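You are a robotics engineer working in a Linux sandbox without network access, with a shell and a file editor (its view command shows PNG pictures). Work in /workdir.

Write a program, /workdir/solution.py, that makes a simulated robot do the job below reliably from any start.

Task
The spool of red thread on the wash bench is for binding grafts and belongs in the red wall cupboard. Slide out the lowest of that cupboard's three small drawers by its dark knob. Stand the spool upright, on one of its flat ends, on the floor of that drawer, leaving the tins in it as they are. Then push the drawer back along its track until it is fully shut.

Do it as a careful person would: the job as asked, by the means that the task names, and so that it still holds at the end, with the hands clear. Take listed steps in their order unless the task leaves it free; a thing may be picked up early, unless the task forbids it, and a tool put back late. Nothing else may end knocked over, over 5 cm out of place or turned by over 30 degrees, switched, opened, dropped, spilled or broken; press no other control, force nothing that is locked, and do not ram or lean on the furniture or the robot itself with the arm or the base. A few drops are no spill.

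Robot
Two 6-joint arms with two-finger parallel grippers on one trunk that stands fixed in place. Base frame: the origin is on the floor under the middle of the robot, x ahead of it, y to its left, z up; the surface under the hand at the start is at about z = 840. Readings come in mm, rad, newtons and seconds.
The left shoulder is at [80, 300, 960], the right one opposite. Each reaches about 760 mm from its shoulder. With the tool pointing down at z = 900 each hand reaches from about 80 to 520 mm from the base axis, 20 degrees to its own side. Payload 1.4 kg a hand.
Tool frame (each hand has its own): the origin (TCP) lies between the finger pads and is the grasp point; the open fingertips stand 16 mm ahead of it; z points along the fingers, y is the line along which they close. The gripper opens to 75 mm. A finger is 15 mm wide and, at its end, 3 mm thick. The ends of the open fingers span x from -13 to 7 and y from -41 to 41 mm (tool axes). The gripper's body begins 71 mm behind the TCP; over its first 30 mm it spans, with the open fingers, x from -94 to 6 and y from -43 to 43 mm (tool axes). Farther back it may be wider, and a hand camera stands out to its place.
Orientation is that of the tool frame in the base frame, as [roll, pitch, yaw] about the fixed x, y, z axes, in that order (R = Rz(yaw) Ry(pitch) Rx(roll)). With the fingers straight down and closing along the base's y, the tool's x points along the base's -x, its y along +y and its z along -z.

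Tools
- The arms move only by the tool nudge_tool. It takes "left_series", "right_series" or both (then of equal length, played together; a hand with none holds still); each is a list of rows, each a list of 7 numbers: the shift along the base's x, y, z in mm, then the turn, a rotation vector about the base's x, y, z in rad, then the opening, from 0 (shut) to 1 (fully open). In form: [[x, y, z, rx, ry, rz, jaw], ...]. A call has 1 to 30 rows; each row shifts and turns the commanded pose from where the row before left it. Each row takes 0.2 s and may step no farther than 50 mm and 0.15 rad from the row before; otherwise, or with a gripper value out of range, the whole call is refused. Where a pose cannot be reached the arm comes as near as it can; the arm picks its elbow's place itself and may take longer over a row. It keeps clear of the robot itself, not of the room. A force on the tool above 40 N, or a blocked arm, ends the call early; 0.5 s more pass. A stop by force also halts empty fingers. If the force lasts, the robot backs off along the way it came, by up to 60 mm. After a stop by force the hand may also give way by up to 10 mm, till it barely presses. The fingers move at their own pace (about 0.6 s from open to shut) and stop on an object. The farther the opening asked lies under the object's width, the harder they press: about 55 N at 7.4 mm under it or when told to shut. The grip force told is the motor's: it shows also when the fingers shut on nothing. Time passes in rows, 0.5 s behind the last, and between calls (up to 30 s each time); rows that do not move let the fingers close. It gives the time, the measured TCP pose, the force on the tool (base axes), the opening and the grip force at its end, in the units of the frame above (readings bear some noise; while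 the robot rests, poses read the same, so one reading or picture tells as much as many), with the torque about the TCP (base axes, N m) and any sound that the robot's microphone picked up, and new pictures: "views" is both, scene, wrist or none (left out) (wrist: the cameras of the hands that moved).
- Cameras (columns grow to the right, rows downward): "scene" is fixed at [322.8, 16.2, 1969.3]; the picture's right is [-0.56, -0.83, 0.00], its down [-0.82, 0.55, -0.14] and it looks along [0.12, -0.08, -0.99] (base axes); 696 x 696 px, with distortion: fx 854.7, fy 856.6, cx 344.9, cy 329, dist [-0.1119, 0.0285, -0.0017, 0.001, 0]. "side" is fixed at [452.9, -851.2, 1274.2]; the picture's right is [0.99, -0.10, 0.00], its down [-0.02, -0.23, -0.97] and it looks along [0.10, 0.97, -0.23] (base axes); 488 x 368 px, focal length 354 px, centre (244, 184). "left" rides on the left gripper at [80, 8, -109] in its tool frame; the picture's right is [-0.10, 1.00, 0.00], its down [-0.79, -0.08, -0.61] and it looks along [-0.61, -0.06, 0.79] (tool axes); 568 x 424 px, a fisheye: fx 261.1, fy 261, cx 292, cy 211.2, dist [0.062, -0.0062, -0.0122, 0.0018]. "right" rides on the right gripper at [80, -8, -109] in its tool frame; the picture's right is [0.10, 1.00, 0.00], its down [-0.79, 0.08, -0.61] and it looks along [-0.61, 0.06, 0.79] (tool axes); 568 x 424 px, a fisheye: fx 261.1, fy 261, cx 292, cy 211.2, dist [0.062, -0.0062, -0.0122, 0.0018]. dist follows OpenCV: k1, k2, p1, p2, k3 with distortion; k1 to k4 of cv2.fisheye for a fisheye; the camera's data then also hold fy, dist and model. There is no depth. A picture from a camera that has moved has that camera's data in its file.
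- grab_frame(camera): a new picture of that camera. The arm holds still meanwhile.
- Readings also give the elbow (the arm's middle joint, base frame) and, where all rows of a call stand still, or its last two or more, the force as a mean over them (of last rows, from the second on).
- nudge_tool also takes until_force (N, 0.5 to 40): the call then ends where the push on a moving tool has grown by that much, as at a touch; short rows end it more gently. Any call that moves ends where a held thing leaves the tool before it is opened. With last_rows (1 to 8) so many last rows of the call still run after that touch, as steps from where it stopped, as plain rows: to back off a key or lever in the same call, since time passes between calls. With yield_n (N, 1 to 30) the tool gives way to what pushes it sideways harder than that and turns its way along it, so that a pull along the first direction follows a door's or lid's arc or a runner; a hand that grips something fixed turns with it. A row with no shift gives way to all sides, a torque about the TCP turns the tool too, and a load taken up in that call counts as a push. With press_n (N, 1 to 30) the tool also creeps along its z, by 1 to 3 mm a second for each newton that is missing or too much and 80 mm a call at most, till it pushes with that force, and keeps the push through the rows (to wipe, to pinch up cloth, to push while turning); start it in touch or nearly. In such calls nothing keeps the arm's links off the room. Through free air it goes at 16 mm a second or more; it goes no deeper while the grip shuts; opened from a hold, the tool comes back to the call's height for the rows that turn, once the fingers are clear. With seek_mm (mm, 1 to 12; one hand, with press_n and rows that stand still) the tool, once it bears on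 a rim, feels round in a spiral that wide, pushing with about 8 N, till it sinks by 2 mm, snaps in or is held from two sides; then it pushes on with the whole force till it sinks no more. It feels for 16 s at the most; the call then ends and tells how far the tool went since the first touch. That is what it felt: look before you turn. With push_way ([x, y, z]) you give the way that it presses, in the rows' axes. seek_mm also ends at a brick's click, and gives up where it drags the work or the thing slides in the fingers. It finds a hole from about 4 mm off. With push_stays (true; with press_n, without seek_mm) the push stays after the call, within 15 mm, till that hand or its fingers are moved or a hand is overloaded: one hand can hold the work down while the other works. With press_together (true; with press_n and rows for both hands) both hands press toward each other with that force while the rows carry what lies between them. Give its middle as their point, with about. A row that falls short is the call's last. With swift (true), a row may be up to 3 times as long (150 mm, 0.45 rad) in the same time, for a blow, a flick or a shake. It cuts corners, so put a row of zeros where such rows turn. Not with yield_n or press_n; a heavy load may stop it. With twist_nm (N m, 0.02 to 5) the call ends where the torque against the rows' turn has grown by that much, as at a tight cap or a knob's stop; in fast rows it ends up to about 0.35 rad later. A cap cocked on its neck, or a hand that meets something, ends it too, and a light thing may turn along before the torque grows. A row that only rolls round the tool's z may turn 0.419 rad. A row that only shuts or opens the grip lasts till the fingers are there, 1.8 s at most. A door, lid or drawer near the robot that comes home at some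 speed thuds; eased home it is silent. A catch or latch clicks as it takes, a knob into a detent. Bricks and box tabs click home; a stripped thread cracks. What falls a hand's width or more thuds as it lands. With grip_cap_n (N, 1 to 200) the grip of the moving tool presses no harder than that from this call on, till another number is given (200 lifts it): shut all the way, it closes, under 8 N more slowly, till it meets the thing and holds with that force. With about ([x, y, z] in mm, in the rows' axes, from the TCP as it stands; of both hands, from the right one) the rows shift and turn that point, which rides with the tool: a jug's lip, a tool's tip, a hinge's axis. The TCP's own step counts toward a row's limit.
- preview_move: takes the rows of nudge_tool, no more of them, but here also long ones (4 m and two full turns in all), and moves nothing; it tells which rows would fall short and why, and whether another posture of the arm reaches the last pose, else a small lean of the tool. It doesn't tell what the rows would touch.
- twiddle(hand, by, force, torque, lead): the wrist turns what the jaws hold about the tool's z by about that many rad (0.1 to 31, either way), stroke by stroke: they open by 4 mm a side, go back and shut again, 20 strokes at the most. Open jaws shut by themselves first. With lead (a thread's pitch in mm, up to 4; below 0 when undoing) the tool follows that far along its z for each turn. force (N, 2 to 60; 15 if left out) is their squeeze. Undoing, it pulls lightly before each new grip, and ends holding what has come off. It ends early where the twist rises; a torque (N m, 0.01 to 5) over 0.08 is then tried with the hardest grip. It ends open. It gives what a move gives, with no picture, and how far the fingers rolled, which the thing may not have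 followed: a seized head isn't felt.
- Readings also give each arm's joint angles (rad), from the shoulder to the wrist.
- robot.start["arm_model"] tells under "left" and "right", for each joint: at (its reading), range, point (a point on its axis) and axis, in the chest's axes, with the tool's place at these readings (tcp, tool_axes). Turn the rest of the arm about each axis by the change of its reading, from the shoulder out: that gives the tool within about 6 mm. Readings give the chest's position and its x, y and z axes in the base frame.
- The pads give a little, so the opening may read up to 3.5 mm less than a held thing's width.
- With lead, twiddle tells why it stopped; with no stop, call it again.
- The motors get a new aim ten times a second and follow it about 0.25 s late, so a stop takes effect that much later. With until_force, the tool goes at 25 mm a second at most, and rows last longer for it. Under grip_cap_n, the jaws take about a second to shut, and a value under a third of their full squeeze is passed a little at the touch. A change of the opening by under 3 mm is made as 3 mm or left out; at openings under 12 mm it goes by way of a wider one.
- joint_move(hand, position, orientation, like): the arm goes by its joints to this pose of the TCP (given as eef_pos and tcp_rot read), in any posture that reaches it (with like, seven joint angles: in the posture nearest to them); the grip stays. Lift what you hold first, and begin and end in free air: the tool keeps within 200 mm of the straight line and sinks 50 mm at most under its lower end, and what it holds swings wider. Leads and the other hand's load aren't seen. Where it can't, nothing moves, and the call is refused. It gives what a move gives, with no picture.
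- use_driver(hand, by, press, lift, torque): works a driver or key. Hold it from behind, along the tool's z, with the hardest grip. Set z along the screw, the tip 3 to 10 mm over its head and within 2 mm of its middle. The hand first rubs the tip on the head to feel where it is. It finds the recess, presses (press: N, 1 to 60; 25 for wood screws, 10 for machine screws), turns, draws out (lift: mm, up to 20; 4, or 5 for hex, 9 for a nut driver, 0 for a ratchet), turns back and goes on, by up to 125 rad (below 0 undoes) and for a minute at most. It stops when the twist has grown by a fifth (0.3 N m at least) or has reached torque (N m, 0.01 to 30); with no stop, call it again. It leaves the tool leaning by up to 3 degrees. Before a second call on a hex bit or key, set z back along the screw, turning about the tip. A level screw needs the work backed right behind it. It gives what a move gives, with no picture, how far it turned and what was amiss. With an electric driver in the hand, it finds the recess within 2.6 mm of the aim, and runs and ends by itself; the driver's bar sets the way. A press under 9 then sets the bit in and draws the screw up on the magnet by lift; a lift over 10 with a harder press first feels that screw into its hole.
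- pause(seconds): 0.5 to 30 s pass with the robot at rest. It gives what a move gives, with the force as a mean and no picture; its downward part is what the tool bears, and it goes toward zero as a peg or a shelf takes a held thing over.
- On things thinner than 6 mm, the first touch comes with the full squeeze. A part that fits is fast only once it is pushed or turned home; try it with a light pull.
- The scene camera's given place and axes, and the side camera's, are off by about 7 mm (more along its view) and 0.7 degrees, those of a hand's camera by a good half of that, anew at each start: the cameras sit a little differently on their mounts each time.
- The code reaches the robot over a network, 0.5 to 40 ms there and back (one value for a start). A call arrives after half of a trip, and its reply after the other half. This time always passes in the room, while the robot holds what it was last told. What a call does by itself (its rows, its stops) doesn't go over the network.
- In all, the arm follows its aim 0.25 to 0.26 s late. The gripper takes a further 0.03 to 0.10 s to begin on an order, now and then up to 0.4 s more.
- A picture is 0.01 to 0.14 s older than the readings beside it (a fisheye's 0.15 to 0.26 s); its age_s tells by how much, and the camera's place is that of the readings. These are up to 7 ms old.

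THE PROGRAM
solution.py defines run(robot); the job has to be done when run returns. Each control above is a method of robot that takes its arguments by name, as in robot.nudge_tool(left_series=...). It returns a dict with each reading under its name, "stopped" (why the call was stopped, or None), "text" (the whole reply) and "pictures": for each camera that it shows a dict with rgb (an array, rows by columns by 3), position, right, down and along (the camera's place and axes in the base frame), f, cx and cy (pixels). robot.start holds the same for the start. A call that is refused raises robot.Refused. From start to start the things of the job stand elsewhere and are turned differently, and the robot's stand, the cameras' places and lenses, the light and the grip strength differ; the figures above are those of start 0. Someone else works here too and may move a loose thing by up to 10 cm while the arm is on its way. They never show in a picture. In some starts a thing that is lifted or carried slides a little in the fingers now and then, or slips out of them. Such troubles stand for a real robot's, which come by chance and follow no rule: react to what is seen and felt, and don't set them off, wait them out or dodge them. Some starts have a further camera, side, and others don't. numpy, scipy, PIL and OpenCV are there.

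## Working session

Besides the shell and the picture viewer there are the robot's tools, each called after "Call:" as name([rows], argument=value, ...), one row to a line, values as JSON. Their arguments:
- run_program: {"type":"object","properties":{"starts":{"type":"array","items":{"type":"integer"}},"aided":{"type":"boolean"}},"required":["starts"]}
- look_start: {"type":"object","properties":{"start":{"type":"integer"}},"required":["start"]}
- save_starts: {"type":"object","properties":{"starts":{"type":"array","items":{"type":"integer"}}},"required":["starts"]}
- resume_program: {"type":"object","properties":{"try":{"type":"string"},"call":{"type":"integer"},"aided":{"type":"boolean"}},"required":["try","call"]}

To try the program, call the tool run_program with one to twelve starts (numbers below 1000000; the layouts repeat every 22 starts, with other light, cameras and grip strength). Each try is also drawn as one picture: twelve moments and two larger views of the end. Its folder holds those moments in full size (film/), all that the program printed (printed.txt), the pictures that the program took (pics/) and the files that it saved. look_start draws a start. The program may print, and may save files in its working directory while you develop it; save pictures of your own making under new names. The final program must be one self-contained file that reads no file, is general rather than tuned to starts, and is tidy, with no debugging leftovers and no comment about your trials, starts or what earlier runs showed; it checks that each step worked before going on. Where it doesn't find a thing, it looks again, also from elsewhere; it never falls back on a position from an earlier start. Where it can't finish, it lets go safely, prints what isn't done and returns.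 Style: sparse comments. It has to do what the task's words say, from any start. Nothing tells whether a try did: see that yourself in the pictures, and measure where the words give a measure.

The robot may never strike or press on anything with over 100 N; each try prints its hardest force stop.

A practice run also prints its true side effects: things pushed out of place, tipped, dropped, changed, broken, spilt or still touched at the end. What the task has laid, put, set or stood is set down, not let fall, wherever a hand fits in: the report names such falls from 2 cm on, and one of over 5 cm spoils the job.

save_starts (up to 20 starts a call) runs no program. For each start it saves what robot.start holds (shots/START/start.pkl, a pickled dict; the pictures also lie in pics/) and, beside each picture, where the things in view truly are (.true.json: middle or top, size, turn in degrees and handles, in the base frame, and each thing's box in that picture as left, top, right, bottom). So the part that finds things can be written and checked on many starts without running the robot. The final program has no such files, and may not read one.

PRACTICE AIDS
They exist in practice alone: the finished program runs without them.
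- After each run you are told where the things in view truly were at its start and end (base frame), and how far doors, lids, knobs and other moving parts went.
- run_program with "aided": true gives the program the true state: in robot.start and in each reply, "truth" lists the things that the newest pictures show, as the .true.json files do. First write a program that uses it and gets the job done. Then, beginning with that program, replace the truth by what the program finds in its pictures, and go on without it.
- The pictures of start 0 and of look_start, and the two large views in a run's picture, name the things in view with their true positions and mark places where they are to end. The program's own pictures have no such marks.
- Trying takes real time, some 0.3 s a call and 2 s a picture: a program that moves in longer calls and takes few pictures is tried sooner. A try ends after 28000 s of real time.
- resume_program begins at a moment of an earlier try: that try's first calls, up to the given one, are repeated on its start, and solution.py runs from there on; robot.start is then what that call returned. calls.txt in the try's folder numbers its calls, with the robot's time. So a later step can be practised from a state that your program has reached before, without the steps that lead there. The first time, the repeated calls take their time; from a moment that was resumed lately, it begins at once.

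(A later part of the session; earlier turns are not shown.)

```bash
cd /workdir && cat src/40_job.py
```

```text
class Job:
    def __init__(self, robot):
        self.robot = robot
        self.left, self.right = Arm(robot, "left"), Arm(robot, "right")
        self.bench = self.right.p[2] - START_HEIGHT
        self.cupboard = Cupboard([620, 0, self.bench + KNOB_HEIGHT])
        self.left_rest = np.array([390, 200, self.bench + 250]), aim(-0.4, 1.3)
        self.right_rest = np.array([400, -330, self.bench + 190]), aim(0, 38 * DEG)
        self.lane = self.leaves = self.held = None
        self.trail, self.carried = [], False

    @property
    def edge(self):
        return self.cupboard.origin[1] + BENCH_LEFT

    def over_bench(self, height):
        """Rows and columns of points over the part of the bench that the right hand reaches."""
        xs, ys = self.cupboard.origin[0] + np.arange(BENCH_FRONT, BENCH_BACK, 4), self.edge - np.arange(0, 360, 4)
        return grid(xs, ys, (self.bench + height,)).reshape(len(xs), -1, 3)

    def overhead(self, spread=24):
        """A scene picture placed by the cupboard, and the shift of the camera that this took."""
        for _ in range(2):
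            view = View(self.robot.grab_frame(camera="scene")["pictures"]["scene"])
            steps = np.arange(-spread, spread + 1, 3)
            sigma = [spread, spread, 12, 0.008, 0.008, 0.008, 0.01 + 0.02 * self.cupboard.out]
            x, found = self.cupboard.best_fit(view, grid(steps, steps, (-15, 0, 15)), [np.zeros(3)], sigma)
            if found[0, 0] > 25:
                view.move(x[:3], x[3:6])
                return view, x[:3]
        return None, np.zeros(3)

    def register(self, arm, view, spread=4.0, lean=1.2 * DEG, play=0.01):
        """Corrects an arm and the drawer's travel by a picture of the cupboard; tells whether it was seen."""
        steps = np.linspace(-4, 4, 2 * int(spread ** 0.5 * 3) + 1) * spread
        shifts = grid((-spread, 0, spread), steps, steps)
        turns = [k * lean * view.R[:, 2] for k in (-1, 0, 1)]
        x, found = self.cupboard.best_fit(view, shifts, turns, [spread] * 3 + [lean] * 3 + [play])
        hit, seen = found.sum(0)
        if found[0, 0] < 15 or hit < 0.55 * seen:
            return False
        arm.correct(x[:3], x[3:6])
        self.cupboard.out += x[6]
        return True

    def find_cupboard(self):
        left, cupboard = self.left, self.cupboard
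        left.travel((left.p + [-20, 0, 90], left.R), self.left_rest)
        self.right.travel((self.right.p + 90 * UP, self.right.R), self.right_rest)
        cupboard.origin[:2] -= self.overhead(120)[1][:2]
        for aside, spread in ((0, 15), (50, 30), (-40, 40)):
            left.travel((cupboard.origin + [-170, aside, 0], LEVEL))
            if self.register(left, left.look(), spread, 4 * DEG):
                shared = left.bias * [0.5, 0.5, 0]
                cupboard.origin, left.bias = cupboard.origin - shared, left.bias - shared
                return
        raise Failed("the red cupboard was not found")

    def face_knob(self, play):
        """Brings the left hand before the knob and measures from there."""
        for back, aside in ((55, 0), (75, 25), (90, -15)):
            self.left.settle(self.cupboard.knob + [-back, aside, 0], LEVEL, tolerance=5, pace=25)
            if self.register(self.left, self.left.look(), 7, 2 * DEG, play):
                return
        raise Failed("the lowest knob was not seen")

    def take_knob(self, play):
        left = self.left
        for _ in range(3):
            left.jaw = KNOB_GAP / FULL_GAP
            self.face_knob(play)
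            left.settle(self.cupboard.knob - 22 * AHEAD, LEVEL)
            self.register(left, left.look())
            left.settle(self.cupboard.knob + 3 * AHEAD, LEVEL, pace=8)
            left.grip(0)
            if 17 < left.gap < 25:
                return
            left.grip(KNOB_GAP)
        raise Failed("the knob could not be gripped")

    def slide_drawer(self, goal, play):
        """Leads the drawer by its knob to an end of its track, then lets go and measures where it is."""
        left, cupboard = self.left, self.cupboard
        self.take_knob(play)
        way = math.copysign(1, cupboard.out - goal) * AHEAD
        start, R = left.p, left.R
        left.trim = np.r_[left.command[0] - left.read_p, rotvec(left.command[1] @ left.read_R.T)]
        length, ordered, done, stalls = abs(goal - cupboard.out), 0.0, 0.0, 0
        with contextlib.suppress(Stopped):
            while stalls < 3 and ordered < length + 60:
                ordered += max(length - done - 12, 3.5)
                left.move((start + ordered * way, R), pace=9 if length - done > 20 else 1.0)
                done, before = (left.p - start) @ way, done
                stalls = stalls + 1 if done - before < 1.3 and done > length - 8 else 0
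        cupboard.out = float(np.clip(cupboard.out - (left.p - start)[0], 0, TRAVEL))
        left.travel((left.p, left.R))
        left.grip(KNOB_GAP)
        self.face_knob(6)

    def open_drawer(self):
        for attempt in range(3):
            self.slide_drawer(TRAVEL, 6 if attempt else 0.01)
            if self.cupboard.out > TRAVEL - 6:
                self.free_left_hand()
                return
        raise Failed("the drawer did not come out")

    def shut_drawer(self):
        for _ in range(3):
            self.slide_drawer(0, 4)
            if self.cupboard.out < 2:
                return
        raise Failed("it did not go fully home")

    def free_left_hand(self):
        left = self.left
        if left.gap < 40:
            left.grip(KNOB_GAP)
        left.travel((np.r_[min(left.p[0], self.cupboard.knob[0] - 50), left.p[1:]], left.R), self.left_rest)

    def survey(self):
        """Finds the plant's leaves, and a strip of the drawer's floor that is clear of the green tins."""
        view, _ = self.overhead()
        if view is None:
            raise Failed("the open drawer was not seen")
        places = self.over_bench(170)
        at = view.project(places)
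        seen, red, blue = view.shows(at), sample(view.red, at), sample(view.blue, at)
        green = seen & (red < np.median(red[seen]) - 0.55) & (blue < np.median(blue[seen]) + 0.2)
        self.leaves = cKDTree(places[green, :2])

        xs, ys = np.arange(-100, -20, 3), np.arange(-140, 141, 2)
        red = sample(view.red, view.project(self.cupboard.origin + grid(xs, ys, (FLOOR + 15,)))).reshape(len(xs), -1)
        green = red < np.percentile(red, 80, axis=1, keepdims=True) - 0.3
        taken = np.r_[-WALL_IN, ys[green.mean(0) > 0.25], WALL_IN]
        widest = np.argmax(np.diff(taken))
        if taken[widest + 1] - taken[widest] < 75:
            raise Failed("there is no free place in the drawer")
        self.lane = min(taken[widest:widest + 2].mean(), taken[widest] + 60)

    def guess_spool(self, view):
        """Rough centres of what may be the spool, by its size in the picture and its height on the bench."""
        for middle, size in thread_blobs(view)[:4]:
            ray = view.rays(middle)
            by_size = math.sqrt(4 * THREAD_HALF * THREAD_RADIUS * max(math.hypot(*ray[:2]) ** 2, 0.3) / size)
            drop = view.p[2] - self.bench - SPOOL_HALF
            doubt = 14 + 0.05 * by_size
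            miss = drop + ray[2] * by_size
            gain = -ray[2] * (0.12 * by_size) ** 2 / ((0.12 * by_size * ray[2]) ** 2 + doubt ** 2)
            centre = view.p + (by_size + gain * miss + 0.5 * THREAD_RADIUS) * ray
            if by_size < 900 and abs(miss) < 3 * doubt + 0.5 * abs(drop):
                yield centre

    def spot_spool(self, view, lean=3 * DEG, known=None):
        """The spool as it stands or lies on the bench, if the picture shows it.

        Since the bench is level and its height known, this also corrects the arm and the picture.
        """
        arm = self.right

        def on_bench(centre, axis):
            return Spool(np.r_[centre[:2], self.bench + (SPOOL_HALF if axis[2] else SPOOL_RADIUS)], axis)

        def fit(spool, spread, turn, guess):
            pivot, leans = (arm.p, lean) if spool.upright else (spool.centre, np.radians([0.3, 0.3, turn]))
            return fit_spool(view, spool, pivot, spread, leans, guess)

        fits, guesses = [], list(self.guess_spool(view))
        if known is not None:
            fits = [fit(known, 2, 3, guess) for guess in ([None] if known.upright else grid((0,), (0,), (0, -4, 4)))]
        for axes in ([UP], [rot(k * 30 * DEG * UP)[0] for k in range(6)]):
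            for guess, axis in itertools.product(guesses, axes):
                expected = on_bench(guess, axis)
                spool, share = fit(expected, (60, 60, 10), 20, guess - expected.centre)
                if share > 0.75:
                    fits.append((spool, share))
            if known is not None or any(share > 0.85 for _, share in fits):
                break
        spool, share = max(fits, key=lambda fit: fit[1], default=(None, 0))
        if share < 0.6:
            return None
        axis = UP if spool.upright else unit(spool.axis * [1, 1, 0])
        turn = np.cross(spool.axis, axis)
        resting = on_bench(arm.p + rot(turn) @ (spool.centre - arm.p), axis)
        shift = resting.centre + rot(turn) @ (view.p - spool.centre) - view.p
        arm.correct(shift, turn)
        view.move(shift, turn)
        return resting

    def follow(self, spool, lean, limit):
        """Measures the spool again from where the hand is."""
        seen = self.spot_spool(self.right.look(), lean, spool)
        if seen is None or seen.upright != spool.upright or math.dist(seen.centre, spool.centre) > limit:
            raise Missed("the spool did not stay in its place")
        return seen

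    def clutter(self, view, spool):
        """Places on the bench that hold something pale, such as soap, or are hidden and not beside the spool."""
        places = self.over_bench(15)
        at = view.project(places)
        seen, tint = view.shows(at), sample(view.blue - view.red, at)
        taken = np.where(seen, tint > np.median(tint[seen]) + 0.4, np.linalg.norm(places - spool, axis=-1) > 60)
        return places[binary_opening(taken, iterations=2), :2]

    def bench_room(self, points, clutter):
        """How far points keep from the bench and the clutter on it."""
        height = points[:, 2] - self.bench
        off_bench = np.maximum(height, points[:, 1] - self.edge - 15)
        off_clutter = np.maximum(height - SOAP_HEIGHT, clutter.query(points[:, :2])[0] - 6)
        return min(off_bench.min(), off_clutter.min())

    def overlook(self, target):
        """A pose beside the cupboard from which the right hand sees a place on the bench and its surroundings."""
        x, y, _ = self.cupboard.origin
        p = np.array([np.clip(target[0] - 145, 340, min(x - 10, 595)), min(y - 285, target[1]), self.bench + 125])
        p[1] = max(p[1], y - 310 - max(x - 60 - p[0], 0))
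        return p, aim(math.atan2(target[1] - p[1], target[0] - p[0] + 140), 32 * DEG)

    def find_spool(self):
        """The spool, and the offsets from it of the clutter on the bench."""
        arm = self.right
        p, R = self.right_rest
        for pose in ((p, R), (p - 30 * UP, aim(0, 8 * DEG)), (p + [30, -90, 0], aim(0.4, 35 * DEG)),
                     (p + [0, -40, 0], aim(-0.6, 30 * DEG))):
            arm.travel(pose)
            for guess in list(self.guess_spool(arm.look()))[:2]:
                for _ in range(2):
                    arm.travel(self.overlook(guess))
                    view = arm.look()
                    spool = self.spot_spool(view)
                    if spool is None:
                        break
                    if math.dist(self.overlook(spool.centre)[0], self.overlook(guess)[0]) < 35:
                        return spool, self.clutter(view, spool.centre) - spool.centre[:2]
                    guess = spool.centre
        raise Failed("the spool was not found on the bench")

    def grip_options(self, spool):
        """Ways to grip the spool, the best first: cost, heading, tilt, the end that is held, and the crossing."""
        if spool.upright:
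            wanted = math.acos(-self.plan_descent()[-1][1][2, 2]) / DEG
            options = [((tilt - wanted) ** 2 / 30 + 0.12 * abs(heading) + 2 * shy, heading, tilt,
                        (SPOOL_HALF - BITE + 0.6 * shy) * UP, CROSSING + shy * UP)
                       for heading, tilt, shy in grid(range(-60, 61, 2), range(36, 76), range(0, 9, 2))]
        else:
            ends = [(end, math.atan2(-end[1], -end[0]) / DEG) for end in (spool.axis, -spool.axis)]
            options = [((tilt - 46) ** 2 / 10 + (heading - along) ** 2 / 60 + 0.05 * abs(heading), heading, tilt,
                        (SPOOL_HALF - BITE) * end, LYING_CROSSING)
                       for heading, tilt in grid(range(-90, 91, 2), range(36, 56)) for end, along in ends
                       if abs(heading - along) < 35]
        return sorted(options, key=lambda option: option[0])

    def plan_grip(self, spool, clutter, least_slack):
        """The best grip that keeps clear of everything.

        Gives the hand's axes and its offsets from the spool: at the grip, above it, and clear of the cupboard.
        """
        arm, hand, clutter = self.right, hand_points(FULL_GAP), cKDTree(spool.centre[:2] + clutter)
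        best, plan = math.inf, None
        for cost, heading, tilt, end, crossing in self.grip_options(spool):
            if cost > best:
                break
            R = aim(heading * DEG, tilt * DEG)
            p = spool.centre + end - R @ crossing
            if arm.span(p, R) > FULL_SPAN - least_slack:
                continue
            elbow, wrist, slack = arm.posture(p, R)
            points, motors = p + hand @ R.T, p + WRIST_MOTOR @ R.T
            room = self.bench_room(points, clutter)
            if room < 4 or slack < least_slack:
                continue
            lift = max(30, 30 + self.bench - points[:, 2].min())
            back = -unit(R[:, 2] * [1, 1, 0])
            above = lift * UP + np.clip(arm.span(p + lift * UP, R) - arm.span(p, R), 0, 15) * back
            clear = above + 25 * UP + 28 * back - np.clip(p[1] - self.edge + 130, 0, 30) * LEFT
            swept = np.r_[np.linspace(0 * above, above, 3), np.linspace(above, clear, 5)][:, None]
            headroom = min(self.cupboard.clearance(motors + swept).min(),
                           self.cupboard.clearance(np.linspace(elbow + 50 * UP, wrist, 8) + swept).min() - 38)
            off_leaves, _ = self.leaves.query(np.r_[points[points[:, 2] > self.bench + 60], motors][:, :2])
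            cost += 4 * max(11 - room, 0) + 3 * max(8 - slack, 0) + max(50 - headroom, 0) ** 2 / 60
            cost += np.sum(off_leaves < 6)
            if headroom > 6 and cost < best:
                best, plan = cost, (R, p - spool.centre + [0 * above, above, clear])
        if plan is None:
            raise Cramped("there is no room to grip the spool")
        return plan

    def check_hold(self, view):
        """Measures where the spool sits in the hand."""
        arm = self.right
        if arm.gap < 20:
            raise Missed("the spool slipped from the fingers")
        spool = self.held.moved(arm.p, arm.R)
        fits = [fit_spool(view, spool, arm.p, 5, 6 * DEG, k * spool.axis) for k in (0, -5, 5, -10)]
        seen, share = max(fits, key=lambda fit: fit[1])
        if share > 0.6:
            spool, self.held = seen, seen.moved(-arm.p @ arm.R, arm.R.T)
        view.cover(spool.rims())

    def back_out(self):
        """Takes the right hand out through the poses by which it came."""
        while self.trail:
            p, R, rigid = self.trail[-1]
            self.right.settle(p, R, 8 if rigid else 30, 8 if rigid else 22, rigid)
            self.trail.pop()

    def close_in(self, spool, clutter):
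        """Brings the open fingers round the spool, and gives it as last seen."""
        arm = self.right
        R, (grip, above, clear) = self.plan_grip(spool, clutter, -15)
        arm.travel((spool.centre + clear, R))
        for attempt in range(5):
            spool = self.follow(spool, (1 if attempt else 3) * DEG, 25)
            over = spool.centre + above
            if attempt == 0 or arm.posture(spool.centre + grip, R)[2] < 1:
                R, (grip, above, clear) = self.plan_grip(spool, clutter, 1)
            elif math.dist(over, arm.p) < 4 and abs(arm.span(over, R) - arm.span(arm.p, arm.R)) < 3:
                break
            self.trail = [(spool.centre + clear, R, False)]
            arm.settle(spool.centre + above, R, 3)
        self.trail.append((spool.centre + above, R, True))
        for offset in (0.35 * above + 0.65 * grip, grip, grip):
            if math.dist(spool.centre + offset, arm.p) > 2.5:
                arm.settle(spool.centre + offset, R, rigid=True)
                if spool.upright and (arm.p + arm.R @ arm.mount)[2] > self.bench + 10:
                    spool = self.follow(spool, 0.3 * DEG, 12)
        flange = spool.centre + (SPOOL_HALF - 4) * UP
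        if math.dist(spool.centre + grip, arm.p) > 9 or (flange - arm.p) @ arm.R[:, 2] > 13:
            raise Missed("the fingers did not get round the spool")
        return spool

    def draw_nearer(self, spool, clutter):
        """Slides an upright spool toward the robot with the shut fingers on its top, which reach farther."""
        arm, R = self.right, aim(0, 75 * DEG, -90 * DEG)
        touch = SPOOL_HALF * UP + 9 * AHEAD - R @ [0, 3, 16]
        way = min(45, -clutter[(np.abs(clutter[:, 1]) < 25) & (clutter[:, 0] < 0), 0].max(initial=-100) - 35)
        if not spool.upright or way < 10 or arm.span(spool.centre + touch, R) > FULL_SPAN + 10:
            raise Failed("the spool is out of the fingers' reach")
        arm.jaw = 0.0
        for offset in ([-35, 0, 60], [0, 0, 25], [0, 0, 15]):
            self.trail = [(spool.centre + touch + [-way, 0, 60], R, False)]
            arm.settle(spool.centre + touch + offset, R, 3, 20)
            spool = self.follow(spool, 2 * DEG, 25)
        arm.lower(spool.centre + touch, R)
        arm.shift(-way * AHEAD, pace=3)
        self.trail.append((arm.p + 25 * UP, R, True))

    def pick_spool(self):
        arm = self.right
        arm.jaw = 1.0
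        spool, clutter = self.find_spool()
        try:
            spool = self.close_in(spool, clutter)
        except Cramped:
            self.back_out()
            self.draw_nearer(spool, clutter)
            raise
        arm.grip(0)
        if not 24 < arm.gap < 35:
            arm.grip(FULL_GAP)
            raise Missed("the fingers did not close on the spool")
        centre, axis = spool.moved(-arm.p @ arm.R, arm.R.T)
        self.held = Spool(centre * [1, 0, 1], unit(axis * [1, 0, 1]))
        self.back_out()
        self.check_hold(arm.look())

    def set_down(self):
        """Stands the spool on a free part of the bench near the robot, where the readings need no correction."""
        arm = self.right
        arm.bias, arm.twist = np.zeros(3), np.eye(3)
        arm.travel(self.right_rest)
        view = arm.look()
        self.check_hold(view)
        clutter = cKDTree(self.clutter(view, arm.p))
        places = grid(range(440, 561, 10), self.edge - np.arange(70, 261, 10))
        off_middle = np.linalg.norm(places - places.mean(0), axis=1)
        place = places[np.argmax(np.minimum(clutter.query(places)[0], 110) - 0.05 * off_middle)]
        options = []
        for heading, tilt in grid((0, -90), range(-50, 66)) * DEG:
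            R = aim(heading, tilt)
            spool = self.held.moved(0, R)
            p = np.r_[place - spool.centre[:2], self.bench - spool.rims()[:, 2].min()]
            if self.bench_room(p + hand_points(FULL_GAP) @ R.T, clutter) > 10 and arm.posture(p, R)[2] > 10:
                options.append((abs(spool.axis[2]), p, R))
        if not options:
            raise Failed("there is no place to set the spool down")
        _, p, R = max(options, key=lambda option: option[0])
        arm.travel((p + 110 * UP, R))
        self.trail = [(p + 110 * UP, R, False), (p + 30 * UP, R, True)]
        arm.settle(p + 30 * UP, R, 4, 20)
        arm.lower(p, R, doubt=15)
        arm.grip(FULL_GAP)
        self.held = None
        self.back_out()

    def plan_descent(self, slacks=(8, 16, 30, 50)):
        """Poses that lower the spool to the drawer's floor with the elbow kept still.

        The camera hangs below the hand, so the drawer's front has to pass between it and the gripper's body.
        """
        arm, cupboard, heights = self.right, self.cupboard, np.arange(90, -1, -10)
        plans = []
        for tilt in np.arange(54, 79, 0.5) * DEG:
            axes = np.array([aim(0, tilt + 0.15 * DEG * height) for height in heights])
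            up = axes[-1][2]
            spool = self.held or Spool(CROSSING - (SPOOL_HALF - BITE) * up, up)
            lean = math.acos(min(abs(spool.axis @ up), 1)) / DEG
            points = np.r_[hand_points(RELEASE_GAP), spool.rims()] @ axes.swapaxes(1, 2)
            for slack in slacks:
                path = cupboard.origin + grid((-35,), (self.lane,), FLOOR - (spool.rims() @ up).min() + heights)
                for _ in range(3):
                    path[:, 0] -= (arm.span(path, axes) - FULL_SPAN + slack) / 0.8
                if lean < 22 and -80 < path[-1, 0] - cupboard.origin[0] < 0:
                    room = cupboard.clearance(path[:, None] + points).min()
                    plans.append((min(room, 12) - lean ** 2 / 100, room, list(zip(path, axes))))
        _, room, poses = max(plans, key=lambda plan: plan[0], default=(0, -1, None))
        if room < 0:
            raise Missed("the spool is not held so that it fits into the drawer")
        return poses

    def place_spool(self):
        """Carries the spool into the drawer and lets go once it stands on the floor."""
        arm, origin, R = self.right, self.cupboard.origin, aim(0, 86 * DEG)
        beside, over = origin + [-150, -285, 150], origin + [-130, self.lane, 150]
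        self.plan_descent()
        arm.travel((np.r_[beside[:2], max(self.bench + 170, arm.p[2])], R), (beside, R))
        self.trail, self.carried = [(beside, R, False), (over, R, False)], True
        for stage, (spread, lean) in enumerate(((12, 3 * DEG), (4, 1.2 * DEG), (2.5, 0.7 * DEG))):
            pose = self.plan_descent()[0] if stage == 2 else (over + stage * np.array([35, 0, -15]), R)
            arm.settle(*pose, tolerance=6 - stage, pace=20)
            view = arm.look()
            self.check_hold(view)
            if not self.register(arm, view, spread, lean, 3 - stage) and stage == 1:
                raise Failed("the open drawer was not seen")
        poses = self.plan_descent([FULL_SPAN - arm.span(arm.p, arm.R)])
        for before, pose in zip(poses, poses[1:-1]):
            self.trail.append((*before, True))
            arm.step(*pose, pace=6, rigid=True)
        self.trail.append((*poses[-2], True))
        arm.lower(*poses[-1])
        arm.grip(RELEASE_GAP)
        self.held = None

    def spool_stands(self):
        """Whether the scene camera shows the spool's round, pale top in the drawer."""
        view, _ = self.overhead()
        if view is None:
            return False
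        tops = self.cupboard.origin + grid(np.arange(-105, 10, 2), np.arange(-135, 136, 2), (FLOOR + 2 * SPOOL_HALF,))
        ring = np.array([rot(k * math.pi / 8 * UP)[0] for k in range(16)])
        light = np.log(view.rgb[..., 1] + 6)
        inside, outside = (sample(light, view.project(tops[:, None] + (SPOOL_RADIUS + d) * ring)) for d in (-4, 4))
        return np.sort(inside - outside, 1)[:, 2].max() > 0.25

    def free_right_hand(self):
        """Brings the right hand to its rest; a spool that is still in it goes back on the bench."""
        self.back_out()
        if self.right.gap < 20:
            self.held = None
        if self.held is not None:
            self.set_down()
        self.right.travel(self.right_rest)

    def stow_spool(self):
        """After a slip, a stop or a poor hold, it begins anew from what is seen."""
        trouble, failures = None, 0
        for _ in range(10):
            try:
                self.free_right_hand()
                if self.carried and self.spool_stands():
                    return
                self.pick_spool()
                self.place_spool()
            except Failed as reason:
                trouble, failures = reason, failures + (not isinstance(reason, Missed))
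                if failures == 2:
                    break
        raise Failed(trouble or "it was not seen there")

    def run(self):
        """Does the job, and lists what is not done."""
        undone, mishaps = [], (Failed, self.robot.Refused)
        try:
            self.find_cupboard()
            self.open_drawer()
            self.survey()
            self.stow_spool()
        except mishaps as reason:
            undone.append(f"the spool does not stand in the drawer ({reason})")
            for _ in range(2):
                with contextlib.suppress(*mishaps):
                    self.free_right_hand()
        try:
            if self.trail:
                raise Failed("the right hand is not clear of it")
            if self.cupboard.out > 2:
                self.shut_drawer()
        except mishaps as reason:
            undone.append(f"the drawer is not shut ({reason})")
        with contextlib.suppress(*mishaps):
            self.free_left_hand()
        return undone


def run(robot):
    undone = Job(robot).run()
    print("Not done: " + "; ".join(undone) if undone else "Done: the spool stands in the drawer, and that is shut.")
```

```bash
cd /workdir && cat src/20_vision.py; cat src/90_dev.py src/91_tip.py; cat build.sh; cat ev.py
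```

```text
class View:
    """A picture with its lens and its place."""

    def __init__(self, picture):
        self.rgb = cv2.GaussianBlur(np.asarray(picture["rgb"], np.float32), (0, 0), 0.6)
        self.size = np.array(self.rgb.shape[1::-1])
        self.p = np.array(picture["position"], float)
        self.R = rot(rotvec(np.array([picture[k] for k in ("right", "down", "along")], float).T))
        self.f = np.array([picture["f"], picture.get("fy", picture["f"])], float)
        self.c = np.array([picture["cx"], picture["cy"]], float)
        self.fisheye = picture.get("model") == "fisheye"
        self.dist = np.array(picture.get("dist", np.zeros(5)), float)
        self.clear = np.ones(self.rgb.shape[:2], np.uint8)
        r, g, b = np.moveaxis(cv2.GaussianBlur(self.rgb, (0, 0), 0.8) + 6, -1, 0)
        self.red, self.blue = np.log(r / g), np.log(b / g)

    def pixels(self, local):
        x, y, z = np.moveaxis(np.asarray(local, float), -1, 0)
        if self.fisheye:
            r = np.hypot(x, y) + 1e-9
            a = np.minimum(np.arctan2(r, z), 1.4)
            k = a * np.polyval(np.r_[self.dist[::-1], 1], a * a) / r
            u, v = x * k, y * k
        else:
            k1, k2, p1, p2, k3 = self.dist
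            z = np.maximum(z, 1.0)
            x, y = np.clip(x / z, -1.2, 1.2), np.clip(y / z, -1.2, 1.2)
            s = x * x + y * y
            k = 1 + s * (k1 + s * (k2 + s * k3))
            u = x * k + 2 * p1 * x * y + p2 * (s + 2 * x * x)
            v = y * k + p1 * (s + 2 * y * y) + 2 * p2 * x * y
        return np.stack([u, v], -1) * self.f + self.c

    def project(self, points):
        return self.pixels((np.asarray(points, float) - self.p) @ self.R)

    def rays(self, pixels):
        n = (np.asarray(pixels, float) - self.c) / self.f
        if self.fisheye:
            r = np.linalg.norm(n, axis=-1, keepdims=True) + 1e-9
            a = np.minimum(r, 1.4)
            for _ in range(8):
                a = np.minimum(r / np.polyval(np.r_[self.dist[::-1], 1], a * a), 1.4)
            return np.concatenate([n / r * np.sin(a), np.cos(a)], -1) @ self.R.T
        flat = cv2.undistortPoints(n.reshape(-1, 1, 2), np.eye(3), self.dist).reshape(n.shape)
        return unit(np.concatenate([flat, np.ones_like(flat[..., :1])], -1)) @ self.R.T

    def at_height(self, pixels, z):
        rays = self.rays(pixels)
        return self.p + rays * (z - self.p[2]) / np.minimum(rays[..., 2:], -1e-3)

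    def shows(self, pixels):
        inside = np.all((pixels > 3) & (pixels < self.size - 4), -1)
        if self.fisheye:
            inside &= np.linalg.norm((pixels - self.c) / self.f, axis=-1) < 1.08
        u, v = np.moveaxis(np.clip(pixels, 0, self.size - 1).astype(int), -1, 0)
        return inside & (self.clear[v, u] > 0)

    def cover(self, points, margin=7):
        """Marks the picture of a convex body as hidden."""
        hull = cv2.convexHull(np.round(self.project(points)).astype(np.int32))
        cv2.fillConvexPoly(self.clear, hull, 0)
        cv2.polylines(self.clear, [hull], True, 0, margin)

    def move(self, shift, turn):
        self.p, self.R = self.p + shift, rot(turn) @ self.R


def sample(image, pixels, order=1):
    flat = np.reshape(pixels, (-1, 2))
    return map_coordinates(image, flat[:, ::-1].T, order=order, mode="nearest").reshape(pixels.shape[:-1])


def find_edges(image, at, normal, reach, dark_line):
    """Searches along the normals for the best rise or dark line; gives its offsets and contrasts."""
    steps = np.arange(-reach - 3, reach + 3.01, 0.5)
    along = normal[:, ::-1] * [1, -1]
    line = at[:, None] + steps[:, None] * normal[:, None]
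    profile = np.mean([sample(image, line + k * along[:, None]) for k in (-1, 0, 1)], 0)
    shifted = [profile[:, k:len(steps) - 12 + k] for k in range(13)]
    if dark_line:
        rise, level = np.minimum(shifted[0], shifted[12]) - shifted[6], np.maximum(shifted[0], shifted[12])
    else:
        rise, level = shifted[7] + shifted[8] - shifted[5] - shifted[4], shifted[8] + shifted[4]
    steps = steps[6:-6]
    best = np.argmax(rise * (1 - 0.4 * (steps / reach) ** 2), 1)
    rows, inner = np.arange(len(at)), np.clip(best, 1, len(steps) - 2)
    a, b, c = (rise[rows, inner + k] for k in (-1, 0, 1))
    offset = steps[inner] + 0.5 * np.clip(0.5 * (a - c) / np.minimum(a - 2 * b + c, -1e-6), -1, 1)
    return offset, np.where(best == inner, b / (np.abs(level[rows, inner]) + 10), 0)


def fit_outline(view, outline, sigma, reaches, guess=None):
    """Fits parameters, expected at 0 +- sigma, so that a model's outline lies on the picture's edges.

    outline(x) lists groups of (image, points, tangents, bright sides, weights) in the camera's frame; a
    group without bright sides is a dark line. Gives the parameters and, for each group, the weight of
    the points that found their edge and of those in view.
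    """
    sigma = np.asarray(sigma, float)
    x = np.zeros(len(sigma)) if guess is None else np.array(guess, float)

    def misses(x):
        return [np.sum((view.pixels(g[1]) - f[0]) * f[1], 1) for g, f in zip(outline(x), found)]

    for reach in reaches:
        found = []
        for image, points, tangents, sides, weights in outline(x):
            at = view.pixels(points)
            normal = unit((view.pixels(points + tangents) - at)[:, ::-1] * [1, -1])
            if sides is not None:
                normal[np.sum(normal * (view.pixels(points + sides) - at), 1) < 0] *= -1
            offset, contrast = find_edges(image, at, normal, reach, sides is None)
            seen = view.shows(at) * weights
            found.append((at + offset[:, None] * normal, normal, seen * np.clip(contrast / 0.08 - 0.4, 0, 1), seen))
        weights, scale = np.concatenate([f[2] for f in found]), 0.3 * reach
        miss = np.concatenate(misses(x))
        J = np.array([np.concatenate(misses(x + d)) - miss for d in np.diag(0.01 * sigma)]).T / 0.01
        step = np.zeros(len(x))
        for _ in range(4):
            w = weights / (1 + ((miss + J @ step) / scale) ** 2) ** 2 / scale ** 2
            step = -np.linalg.solve(J.T @ (w[:, None] * J) + np.eye(len(x)), J.T @ (w * miss) + x / sigma)
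        x = x + sigma * step
    return x, np.array([(np.sum(f[2] * (np.abs(m) < 1.2)), np.sum(f[3])) for f, m in zip(found, misses(x))])


def fit_fingers(view, p, R, gap, guesses):
    """How far the hand camera sits from its given place, in tool axes, and how sure that is."""
    outer = np.array([[6, 3.2, 13], [6, 7.1, -10], [6, 15.4, -30], [6, 22.1, -46]])
    inner = np.array([[-11.2, 0, 11], [-20.2, 0, 0], [-29.2, 0, -14], [-38.5, 0, -28]])
    marks = [(np.array([6, y, 16.4]), LEFT, UP) for y in (1.2, 1.5, 1.8)]
    for line, side in ((outer, LEFT), (inner, -LEFT)):
        marks += [(a + t * (b - a), unit(b - a), side) for a, b in zip(line, line[1:]) for t in (0.17, 0.5, 0.83)]
    marks = np.array(marks)
    marks[:, 0, 1] += gap / 2 + 0.7
    points, tangents, sides = np.concatenate([marks, marks * [1, -1, 1]]).swapaxes(0, 1)
    axes, origin = R.T @ view.R, (view.p - p) @ R

    def outline(x):
        return [(view.rgb[..., 0], (points - origin - x) @ axes, tangents @ axes, sides @ axes, 1.0)]

    fits = [fit_outline(view, outline, [6, 6, 6], (8, 6, 4, 2), guess) for guess in guesses]
    shift, ((hit, seen),) = max(fits, key=lambda fit: fit[1][0, 0])
    return shift, hit / max(seen, 1)


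class Cupboard:
    """Where the cupboard is and how far its lowest drawer is out."""

    def __init__(self, origin):
        self.origin, self.out = np.array(origin, float), 0.0

    @property
    def knob(self):
        return self.origin - self.out * AHEAD

    def clearance(self, points):
        """How far points are from the cupboard and its open drawer."""
        points, out = points - self.origin, self.out
        points[..., 1] = np.abs(points[..., 1])
        boxes = [((FACE - out, -1, PANEL_LOW), (PANEL_BACK - out, PANEL_HALF, PANEL_TOP)),
                 ((FACE - out, WALL_IN, PANEL_LOW), (FACE, WALL_OUT, WALL_TOP)),
                 ((FACE, -1, SEAM), (250, 180, 700)), ((FACE, WALL_IN, -50), (250, 180, 700)),
                 ((-out, -11, -11), (FACE - out, 11, 11)), ((0, -11, PITCH - 11), (FACE, 11, 2 * PITCH + 11))]
        return np.min([box_distance(points, *box) for box in boxes], 0)

    @staticmethod
    def per_drawer(points, out):
        return np.concatenate([points + [-out * (i == 0), 0, PITCH * i] for i in range(3)])

    @staticmethod
    def in_sight(points, eye, out):
        """Which points on the drawers' fronts the lowest one doesn't hide."""
        seen = np.ones(len(points), bool)
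        for x in (FACE - out, PANEL_BACK - out):
            t = (x - eye[0]) / np.maximum(points[:, 0] - eye[0], 1e-6)
            _, y, z = (eye + t[:, None] * (points - eye)).T
            seen &= ~((t > 0) & (points[:, 0] > x + 15) & (np.abs(y) < PANEL_HALF + 2) & (z > PANEL_LOW) & (z < PANEL_TOP + 2))
        return seen

    def search(self, view, shifts, turns):
        """The changes of the camera's place that best put pale labels and dark knobs on red fronts."""
        label = [[FACE, y, z] for y in (-27, 27) for z in (30, 42)]
        knob = [[KNOB[0], y, 0] for y in (-4, 4)]
        paint = [[FACE, y, z] for y in (-46, 46) for z in (5, 36)]
        points = self.per_drawer(np.array(label + knob + paint, float), self.out)
        sight = self.in_sight(points, view.p - self.origin, self.out)
        light = np.log(cv2.GaussianBlur(view.rgb, (0, 0), 1.2).mean(2) + 6)
        offsets, ranked = self.origin + points - view.p - shifts[:, None], []
        for turn in turns:
            at = view.pixels(offsets @ (rot(turn) @ view.R))
            red, lit, seen = (a.reshape(-1, 3, 10) for a in
                              (sample(view.red, at, 0), sample(light, at, 0), view.shows(at) & sight))
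            seen_paint = seen[..., 6:] + 1e-3
            red, lit = (np.average(a[..., 6:], -1, seen_paint, keepdims=True) - a for a in (red, lit))
            lit[..., :4] *= -1
            match = np.clip(np.minimum(red / 0.3, lit / 0.25), -0.3, 1) * seen
            score = (match[..., :4].sum(-1) + 2 * match[..., 4:6].sum(-1)).sum(-1)
            ranked += [(score[i], np.r_[shifts[i], turn]) for i in np.argsort(-score)[:12]]
        return [change for _, change in sorted(ranked, key=lambda r: -r[0])]

    def fit(self, view, guess, sigma):
        """Refines a change of the camera's place (shift, turn) and of the drawer's travel."""
        marks = [([FACE, y, z], LEFT, side) for y in np.linspace(-30, 30, 7)
                 for z, side in ((LABEL_LOW, UP), (LABEL_TOP, -UP))]
        marks += [([FACE, s * LABEL_HALF, z], UP, -s * LEFT) for z in np.linspace(28, 44, 5) for s in (-1, 1)]
        label, label_tangents, label_sides = np.array(marks).swapaxes(0, 1)
        seams = np.array([[FACE + 1, y, SEAM + PITCH * i] for y in np.linspace(-155, 155, 20)
                          for i in range(int(self.out > 10), 2)])
        angles = np.arange(14)[:, None] * math.pi / 7
        pale = view.rgb[..., 1:].mean(2)

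        def outline(x):
            eye, R, out = view.p + x[:3] - self.origin, rot(x[3:6]) @ view.R, self.out + x[6]
            labels = self.per_drawer(label, out)
            centres = self.per_drawer(KNOB[0] * AHEAD[None], out)[:, None]
            toward = (eye - centres) / KNOB
            across = unit(np.cross(toward, LEFT + 0.01))
            rim = np.cos(angles) * across + np.sin(angles) * np.cross(unit(toward), across)
            knobs, knob_tangents, knob_sides = (a.reshape(-1, 3) for a in (
                centres + KNOB * rim, unit(KNOB * np.cross(toward, rim)), unit(KNOB * rim)))
            groups = [(pale, labels, np.tile(label_tangents, (3, 1)), np.tile(label_sides, (3, 1))),
                      (view.rgb[..., 0], knobs, knob_tangents, knob_sides),
                      (view.rgb[..., 0], seams, LEFT, None)]
            return [(image, (points - eye) @ R, tangents @ R, None if sides is None else sides @ R,
                     self.in_sight(points, eye, out)) for image, points, tangents, sides in groups]

        return fit_outline(view, outline, sigma, (6, 5, 3, 2, 2), np.r_[guess, 0])

    def best_fit(self, view, shifts, turns, sigma):
        fits = [self.fit(view, guess, sigma) for guess in self.search(view, shifts, turns)[:12:3]]
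        return max(fits, key=lambda fit: fit[1][:, 0].sum())


class Spool(NamedTuple):
    centre: np.ndarray
    axis: np.ndarray

    @property
    def upright(self):
        return self.axis[2] > 0.7

    def moved(self, p, R):
        return Spool(p + R @ self.centre, R @ self.axis)

    def rims(self):
        across = unit(np.cross(self.axis, [0.02, 1, 0.01]))
        angles = np.arange(12)[:, None] * math.pi / 6
        rim = SPOOL_RADIUS * (np.cos(angles) * across + np.sin(angles) * np.cross(self.axis, across))
        return self.centre + np.concatenate([rim - SPOOL_HALF * self.axis, rim + SPOOL_HALF * self.axis])


def spool_outline(centre, axis, eye):
    """Points, tangents, inward sides and visibility of the outlines of the red thread and of the pale ends."""
    toward = eye - centre
    axis = axis * math.copysign(1, toward @ axis)
    height = toward @ axis
    front = unit(toward - height * axis)
    side = np.cross(axis, front)
    away = max(toward @ front, 1.2 * SPOOL_RADIUS)
    hidden = max(height - THREAD_HALF, 0) / away * math.sqrt(SPOOL_RADIUS ** 2 - THREAD_RADIUS ** 2)

    def arc(level, radius, angles):
        out = np.cos(angles)[:, None] * front + np.sin(angles)[:, None] * side
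        return np.stack([centre + radius * out + level * axis, np.cross(axis, out), 0 * out - np.sign(level) * axis], 1)

    def with_visibility(marks):
        points, tangents, sides = np.concatenate(marks).swapaxes(0, 1)
        level = (points - centre) @ axis
        share = np.clip(THREAD_HALF - level, 0, None) / np.maximum(height - level, 1e-6)
        at_flange = points + share[:, None] * (eye - points) - centre - THREAD_HALF * axis
        return points, tangents, sides, (share < 0.001) | (np.linalg.norm(at_flange, axis=1) > SPOOL_RADIUS)

    thread, ends, fan = [], [], np.linspace(-1, 1, 9)
    for s in (-1, 1):
        out = THREAD_RADIUS / away * front + s * math.sqrt(1 - (THREAD_RADIUS / away) ** 2) * side
        levels = np.linspace(1.5 - THREAD_HALF, max(THREAD_HALF - 2 - hidden, -12), 9)
        thread.append([(centre + THREAD_RADIUS * out + level * axis, axis, -out) for level in levels])
        radius = SPOOL_RADIUS if s * height > THREAD_HALF else THREAD_RADIUS
        thread.append(arc(s * THREAD_HALF, radius, fan * math.asin(0.8 * THREAD_RADIUS / radius)))
        ends.append(arc(s * SPOOL_HALF, SPOOL_RADIUS, 1.45 * fan + math.pi * (s * height > SPOOL_HALF)))
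    return with_visibility(thread), with_visibility(ends)


def fit_spool(view, expected, pivot, spread, lean, guess=None):
    """The spool as the picture shows it, and the share of its outline that matches.

    It may be shifted from the expected place by about spread, and turned about the pivot by about lean. The
    fit begins at that place, or with a wide search at a guessed offset.
    """
    images = np.clip(view.rgb @ np.float32([1, -1.75, 0.3]) + 40, 0, None), view.rgb[..., 1:].mean(2)

    def place(x):
        return expected.moved(pivot + rot(x[3:]) @ (x[:3] - pivot), rot(x[3:]))

    def outline(x):
        return [(image, (points - view.p) @ view.R, tangents @ view.R, sides @ view.R, visible)
                for image, (points, tangents, sides, visible) in zip(images, spool_outline(*place(x), view.p))]

    x, sigma = None, np.r_[np.broadcast_to(spread, 3), np.broadcast_to(lean, 3)]
    if guess is not None:
        x, _ = fit_outline(view, lambda x: outline(x)[:1], sigma, (10, 8, 6, 4, 3), [*guess, 0, 0, 0])
    x, ((hit, seen), _) = fit_outline(view, outline, sigma, (4, 3, 3, 2, 2), x)
    return place(x), hit / max(seen, 20)


def thread_blobs(view):
    """Middles and solid angles of the patches as red as the thread."""
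    mask = (view.red > 0.85) & (view.red + view.blue > 0.6) & (view.rgb[..., 0] > 18)
    _, _, stats, middles = cv2.connectedComponentsWithStats(mask.astype(np.uint8))
    blobs = []
    for area, middle in zip(stats[1:, 4], middles[1:]):
        if area >= 25:
            ray, right, down = view.rays(middle + [[0, 0], [1, 0], [0, 1]])
            blobs.append((middle, area * np.linalg.norm(np.cross(right - ray, down - ray))))
    return sorted(blobs, key=lambda blob: -blob[1])


# ---- development harness
import pickle as _pk, time as _time
np.set_printoptions(precision=1, suppress=True, linewidth=200)
_LOG, _FITS, _T = [], [], [0.0]
_OUT = open("dev.txt", "w") if __name__ != "solution_check" else None
def _say(*a):
    print("%.0f" % _T[0], *a, file=_OUT, flush=True)
class _Proxy:
    def __init__(s, r): s.r = r; s.start = r.start; s.Refused = r.Refused; _LOG.append(("start", {}, r.start))
    def __getattr__(s, name):
        def f(**k):
            o = getattr(s.r, name)(**k); _LOG.append((name, k, o)); _T[0] = o.get("time_s", _T[0])
            if name == "nudge_tool":
                side = "left" if "left_series" in k else "right"
                extra = o["text"].split("\n")
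                known = ("time_s", "left_", "right_", "chest", "truth", "left joints", "right joints")
                extra = [l for l in extra if not l.startswith(known)]
                _say("  #%d" % (len(_LOG) - 1), side[0], len(k[side + "_series"]), "p", o[side + "_eef_pos"], "F", o[side + "_contact_force"], "gap", o[side + "_finger_gap"], o["stopped"] or "", [e[:200] for e in extra if e.strip() not in ("done","")])
            else:
                sp = [(t["centre"], t.get("tilt")) for t in o.get("truth", []) if t["name"] == "thread spool"]
                dr = [t["now"] for t in o.get("truth", []) if t["name"] == "grafting drawer" and "now" in t]
                _say("  #%d" % (len(_LOG) - 1), name, k, sp, dr)
            return o
        return f
def _fmt(v):
    if isinstance(v, np.ndarray):
        if v.shape == (3, 3) and np.abs(v).max() < 1.01: return "R(h%.0f t%.0f r%.0f)" % (math.degrees(math.atan2(v[1, 2], v[0, 2])), math.degrees(math.acos(-v[2, 2])), math.degrees(math.atan2(v[2, 1], -v[2, 0])))
        return str(v).replace("\n", "") if v.size < 10 else str(v.shape)
    if isinstance(v, (tuple, list)): return "(" + ", ".join(_fmt(u) for u in v) + ")"
    if isinstance(v, float): return "%.2f" % v
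    return str(v) if isinstance(v, (bool, int, str, type(None), np.bool_)) else ""
def _wrap(owner, name, after=None):
    f = getattr(owner, name) if not isinstance(owner, dict) else owner[name]
    def g(*a, **k):
        r = f(*a, **k); _say(name, "->", _fmt(r) if name != "plan_descent" else "", after(a, r) if after else ""); return r
    if isinstance(owner, dict): owner[name] = g
    else: setattr(owner, name, g)
def _arm(a): return "%s bias %s twist %s mount %s" % (a.side, a.bias, np.degrees(rotvec(a.twist)), a.mount - a.given_mount)
_fo = fit_outline
def fit_outline(view, outline, sigma, reaches, guess=None):
    r = _fo(view, outline, sigma, reaches, guess)
    if len(sigma) > 3: _FITS.append((len(_LOG) - 1, len(sigma), r[1], [(view.pixels(g[1]), view.shows(view.pixels(g[1])) * g[4]) for g in outline(r[0])]))
    return r
_wrap(Cupboard, "best_fit", lambda a, r: "turn %s" % np.degrees(r[0][3:6]))
_wrap(Job, "register", lambda a, r: _arm(a[1]) + " out %.1f origin %s" % (a[0].cupboard.out, a[0].cupboard.origin))
_wrap(Job, "spot_spool", lambda a, r: _arm(a[0].right))
_wrap(globals(), "fit_spool", lambda a, r: "axis %s" % np.degrees(r[0][1]))
_wrap(Job, "check_hold", lambda a, r: "%s axis tilt %.1f roll %.1f" % (a[0].held[0], math.degrees(math.atan2(-a[0].held[1][0], -a[0].held[1][2])), math.degrees(a[0].held[1][1])) if a[0].held else "")
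_wrap(Job, "plan_grip")
_wrap(Job, "spool_stands")
_wrap(Job, "close_in")
_wrap(Job, "set_down")
_wrap(Job, "draw_nearer")
_fi = Failed.__init__
Failed.__init__ = lambda s, *a: (_say("RAISED", type(s).__name__, *a), _fi(s, *a))[1]
_wrap(Job, "survey", lambda a, r: a[0].lane)
_wrap(Job, "plan_descent", lambda a, r: "t%.1f " % math.degrees(math.acos(-r[-1][1][2, 2])) + " ".join("%s r%.0f s%.0f" % ((p - a[0].cupboard.origin).round(), a[0].cupboard.clearance(p + hand_points(48) @ R.T).min(), a[0].right.posture(p, R)[2]) for p, R in r[::3]))
_wrap(Arm, "step", lambda a, r: "miss %s %s" % (a[0].p - a[1], np.degrees(rotvec(a[0].R @ a[2].T))))
_wrap(Arm, "lower", lambda a, r: "miss %s %s" % (a[0].p - a[1], np.degrees(rotvec(a[0].R @ a[2].T))))
_run = run
def run(robot):
    try:
        _run(_Proxy(robot))
    except Exception:
        import traceback; _say(traceback.format_exc()); print("CRASH", traceback.format_exc()[-300:])
    finally:
        _pk.dump((_LOG, _FITS), open("log.pkl", "wb"))

# ---- test rig: lays the spool on its side once, so that the recovery can be practised
_place = Job.place_spool
def _tip(self):
    if getattr(self, "tipped", False): return _place(self)
    self.tipped = True
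    arm = self.right; rng = np.random.default_rng(int(abs(self.robot.start["pictures"]["scene"]["f"]) * 1000))
    c = self.held.moved(arm.p, arm.R).centre
    t = math.acos(-arm.R[2, 2]); h = rng.uniform(-30, 30) * DEG
    xy = np.array([min(c[0] + 35, 690), min(c[1], self.edge - 90)])
    R = aim(h, t - 50 * DEG) if xy[0] < 600 else aim(h, 40 * DEG, rng.choice([-1, 1]) * 70 * DEG)
    sp = self.held.moved(0, R)
    p = np.r_[xy - sp.centre[:2], self.bench + max(8 - sp.rims()[:, 2].min(), 22 - (hand_points(44) @ R[2]).min())]
    arm.travel((p + 60 * UP, R)); arm.settle(p, R, 4); arm.grip(42); self.held = None
    arm.travel((p + 80 * UP, R)); _say("TIPPED")
    raise Missed("tipped for practice")
Job.place_spool = _tip
_ci = Job.close_in
def _cramp(self, spool, clutter):
    if spool.centre[0] > 740 and not getattr(self, "tipped", False):
        self.tipped = True; raise Cramped("for practice")
    return _ci(self, spool, clutter)
Job.close_in = _cramp
#!/bin/bash
cd /workdir
cat src/10_base.py src/20_vision.py src/30_arm.py src/40_job.py > solution.py
cp solution.py geo.py
[ "$1" = dev ] && cat src/90_dev.py $2 >> solution.py
cd tmp && python3 -c "import sys; sys.path.insert(0,'..'); import solution"
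import sys,glob,re
t=open(glob.glob(f'runs/{sys.argv[1]}')[0]+'/dev.txt').read().split('\n')
lo,hi=float(sys.argv[2]),float(sys.argv[3]); skip=sys.argv[4] if len(sys.argv)>4 else r'plan_descent|step|fit_spool|best_fit| r \d+ p'
for l in t:
    if l and l[0].isdigit() and lo<=float(l.split()[0])<=hi and not re.search(skip,l):
        l=re.sub(r' +',' ',l).replace('.0,',',').replace("grab_frame {'camera': ",'').replace('right bias','b')
        print(re.sub(r'mount.*|\[158.*','',l)[:150])
```

```bash
cd /workdir && ls; ls -d */022* 2>/dev/null; cat t_plan.py
```

```text
build.sh
devlib.py
ev.py
geo.py
old
pics
runs
shots
show.py
solution.py
src
start0
summ.py
t_13.py
t_arc.py
t_arm.py
t_clut.py
t_col.py
t_cup.py
t_cup2.py
t_dr.py
t_far.py
t_fing.py
t_fing2.py
t_fing3.py
t_lag.py
t_lie.py
t_lie2.py
t_occ.py
t_place.py
t_plan.py
t_plant.py
t_rect.py
t_scene.py
t_slide.py
t_sp.py
t_spot.py
t_z.py
tmp
runs/022_start0
runs/022_start13
runs/022_start4
from geo import *
from devlib import *
import time
np.set_printoptions(precision=0, suppress=True, linewidth=200)
assert np.allclose(LEVEL,aim(0,90*DEG))
class Rb: pass
for s in range(22):
    r=Rb(); r.start=load(s); T=truth(s); j=Job(r); j.lane=-95
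    j.cupboard.origin=np.array(T['grafting drawer'][0]['handles'][0])-[5.5,0,0]; j.cupboard.out=158
    c=np.array(T['thread spool'][0]['centre'])
    cl=np.concatenate([np.array(t['centre'])+grid(range(-20,21,5),range(-15,16,5),(9,))@rot(t['yaw']*DEG*UP).T for t in T['soap tablet']])
    j.leaves=cKDTree(np.array(T['pot of basil'][0]['centre'][:2])+[[r*math.cos(a),r*math.sin(a)] for r in (20,40,60,85) for a in np.arange(0,6.3,.1)] if 'pot of basil' in T else np.zeros((0,2)))
    t=time.time(); bt=math.acos(-j.plan_descent()[-1][1][2,2]); R,off=j.plan_grip(Spool(c,UP),(cl-c)[:,:2],1)
    f=lambda v:"h%.0f t%.0f r%.0f"%(math.degrees(math.atan2(v[1, 2], v[0, 2])), math.degrees(math.acos(-v[2, 2])), math.degrees(math.atan2(v[2, 1], -v[2, 0])))
    R0=aim(math.atan2(R[1,2],R[0,2]),math.acos(-R[2,2]))
    j.held=Spool(-off[0]@R0,R0[2]); P=j.plan_descent(); print('head %.0f'%j.cupboard.clearance(c+grid((-140, -112, -84), (-28, 0, 28), (-195, -166, -137))@R.T+np.linspace(off[1],off[2],5)[:,None]).min(),end=' ')
    print(s,round(bt/DEG),f(R),off[0].round(),'slack %.0f'%j.right.posture(c+off[0],R)[2],'|'," ".join("%s %s r%.0f s%.0f" % ((p-j.cupboard.origin)[::2].round(),f(R)[3:6], j.cupboard.clearance(p+hand_points(48)@R.T).min(), j.right.posture(p, R)[2]) for p, R in P[::9]),round(time.time()-t,1))
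```

```bash
cd /workdir && for s in 0 4 13; do echo == $s; grep -n -i "reach\|RAISED\|TIPPED\|set_down\|draw_nearer" runs/022_start$s/dev.txt | cut -c1-260; done; grep -l "out of reach" runs/*/dev.txt
```

```text
== 0
104:77   #51 r 15 p [553.3, -324.4, 945.5] F [-4.1, -0.4, -1.3] gap 30.8  ['right hand out of reach, approached as far as the arm can: row 11 (row 11: joint 4 at its end (1 is at the shoulder); short by 5.0 mm and 0.07 rad)']
117:85   #58 r 2 p [564.4, -325.3, 877.7] F [3.1, 0.6, 0.2] gap 30.8  ["right hand out of reach, approached as far as the arm can: row 1 (row 1: the arm can't take that pose from this posture; short by 5.0 mm and 0.0 rad)"]
121:88 TIPPED
122:88 RAISED Missed tipped for practice
312:168 RAISED Missed the spool is not held so that it fits into the drawer
320:177   #142 r 27 p [489.1, -403.8, 990.7] F [2.7, 0.5, 1.2] gap 30.4  ['right hand out of reach, approached as far as the arm can: row 21 (row 21: joint 4 at its end (1 is at the shoulder); short by 4.0 mm and 0.035 rad)']
367:215   #174 r 7 p [512.2, -410.2, 942.8] F [-4.3, 1.2, -1.9] gap 74.8  ['right hand out of reach, approached as far as the arm can: row 3 (row 3: joint 4 at its end (1 is at the shoulder); short by 8.0 mm and 0.0 rad)']
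369:216   #175 r 3 p [512.2, -410.2, 942.9] F [0.7, -1.0, 0.8] gap 74.8  ['right hand out of reach, approached as far as the arm can: row 1 (row 1: joint 4 at its end (1 is at the shoulder); short by 8.0 mm and 0.017 rad)']
381:220 set_down -> None 
396:234   #186 r 22 p [439.6, -431.5, 864.1] F [-3.7, 3.6, 0.9] gap 74.8  ['right hand out of reach, approached as far as the arm can: row 16 (row 16: joint 6 at its end (1 is at the shoulder); short by 8.0 mm and 0.087 rad)']
423:244 RAISED Missed the spool did not stay in its place
424:245   #196 r 4 p [456.9, -440.0, 877.8] F [-7.0, 6.6, -0.5] gap 74.8  ['right hand out of reach, approached as far as the arm can: row 3 (row 3: joint 4, 6 at its end (1 is at the shoulder); short by 6.0 mm and 0.0 rad)']
459:265 RAISED Missed the spool did not stay in its place
481:279 RAISED Missed the spool did not stay in its place
503:293 RAISED Missed the spool did not stay in its place
525:307 RAISED Missed the spool did not stay in its place
547:322 RAISED Missed the spool did not stay in its place
569:336 RAISED Missed the spool did not stay in its place
591:350 RAISED Missed the spool did not stay in its place
592:350 RAISED Failed the spool did not stay in its place
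== 4
111:84   #56 r 5 p [687.0, -295.0, 964.1] F [0.5, -0.5, 0.8] gap 41.8  ['right hand out of reach, approached as far as the arm can: row 3 (row 3: the arm is stretched; short by 6.0 mm and 0.0 rad)']
112:84 TIPPED
113:84 RAISED Missed tipped for practice
250:139 RAISED Missed the spool is not held so that it fits into the drawer
258:146   #113 r 10 p [537.7, -384.5, 978.8] F [-2.2, 0.5, -1.7] gap 30.4  ['right hand out of reach, approached as far as the arm can: row 8 (row 8: joint 4 at its end (1 is at the shoulder); short by 15.0 mm and 0.035 rad)']
278:166   #128 r 7 p [554.3, -391.1, 925.0] F [1.7, -0.9, -0.4] gap 75.0  ["right hand out of reach, approached as far as the arm can: row 2 (row 2: the arm can't take that pose from this posture; short by 8.0 mm and 0.0 rad)"]
280:167   #129 r 2 p [552.3, -392.0, 922.7] F [2.0, 0.4, 0.4] gap 75.0  ['right hand out of reach, approached as far as the arm can: row 1 (row 1: joint 4 at its end (1 is at the shoulder); short by 4.0 mm and 0.0 rad)']
292:172 set_down -> None 
328:194 RAISED Failed the spool was not found on the bench
364:216 RAISED Failed the spool was not found on the bench
365:216 RAISED Failed the spool was not found on the bench
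== 13
53:59 RAISED Cramped for practice
90:87 draw_nearer -> None 
runs/012_start6/dev.txt
runs/021_start0/dev.txt
runs/021_start4/dev.txt
runs/022_start0/dev.txt
runs/022_start4/dev.txt
```

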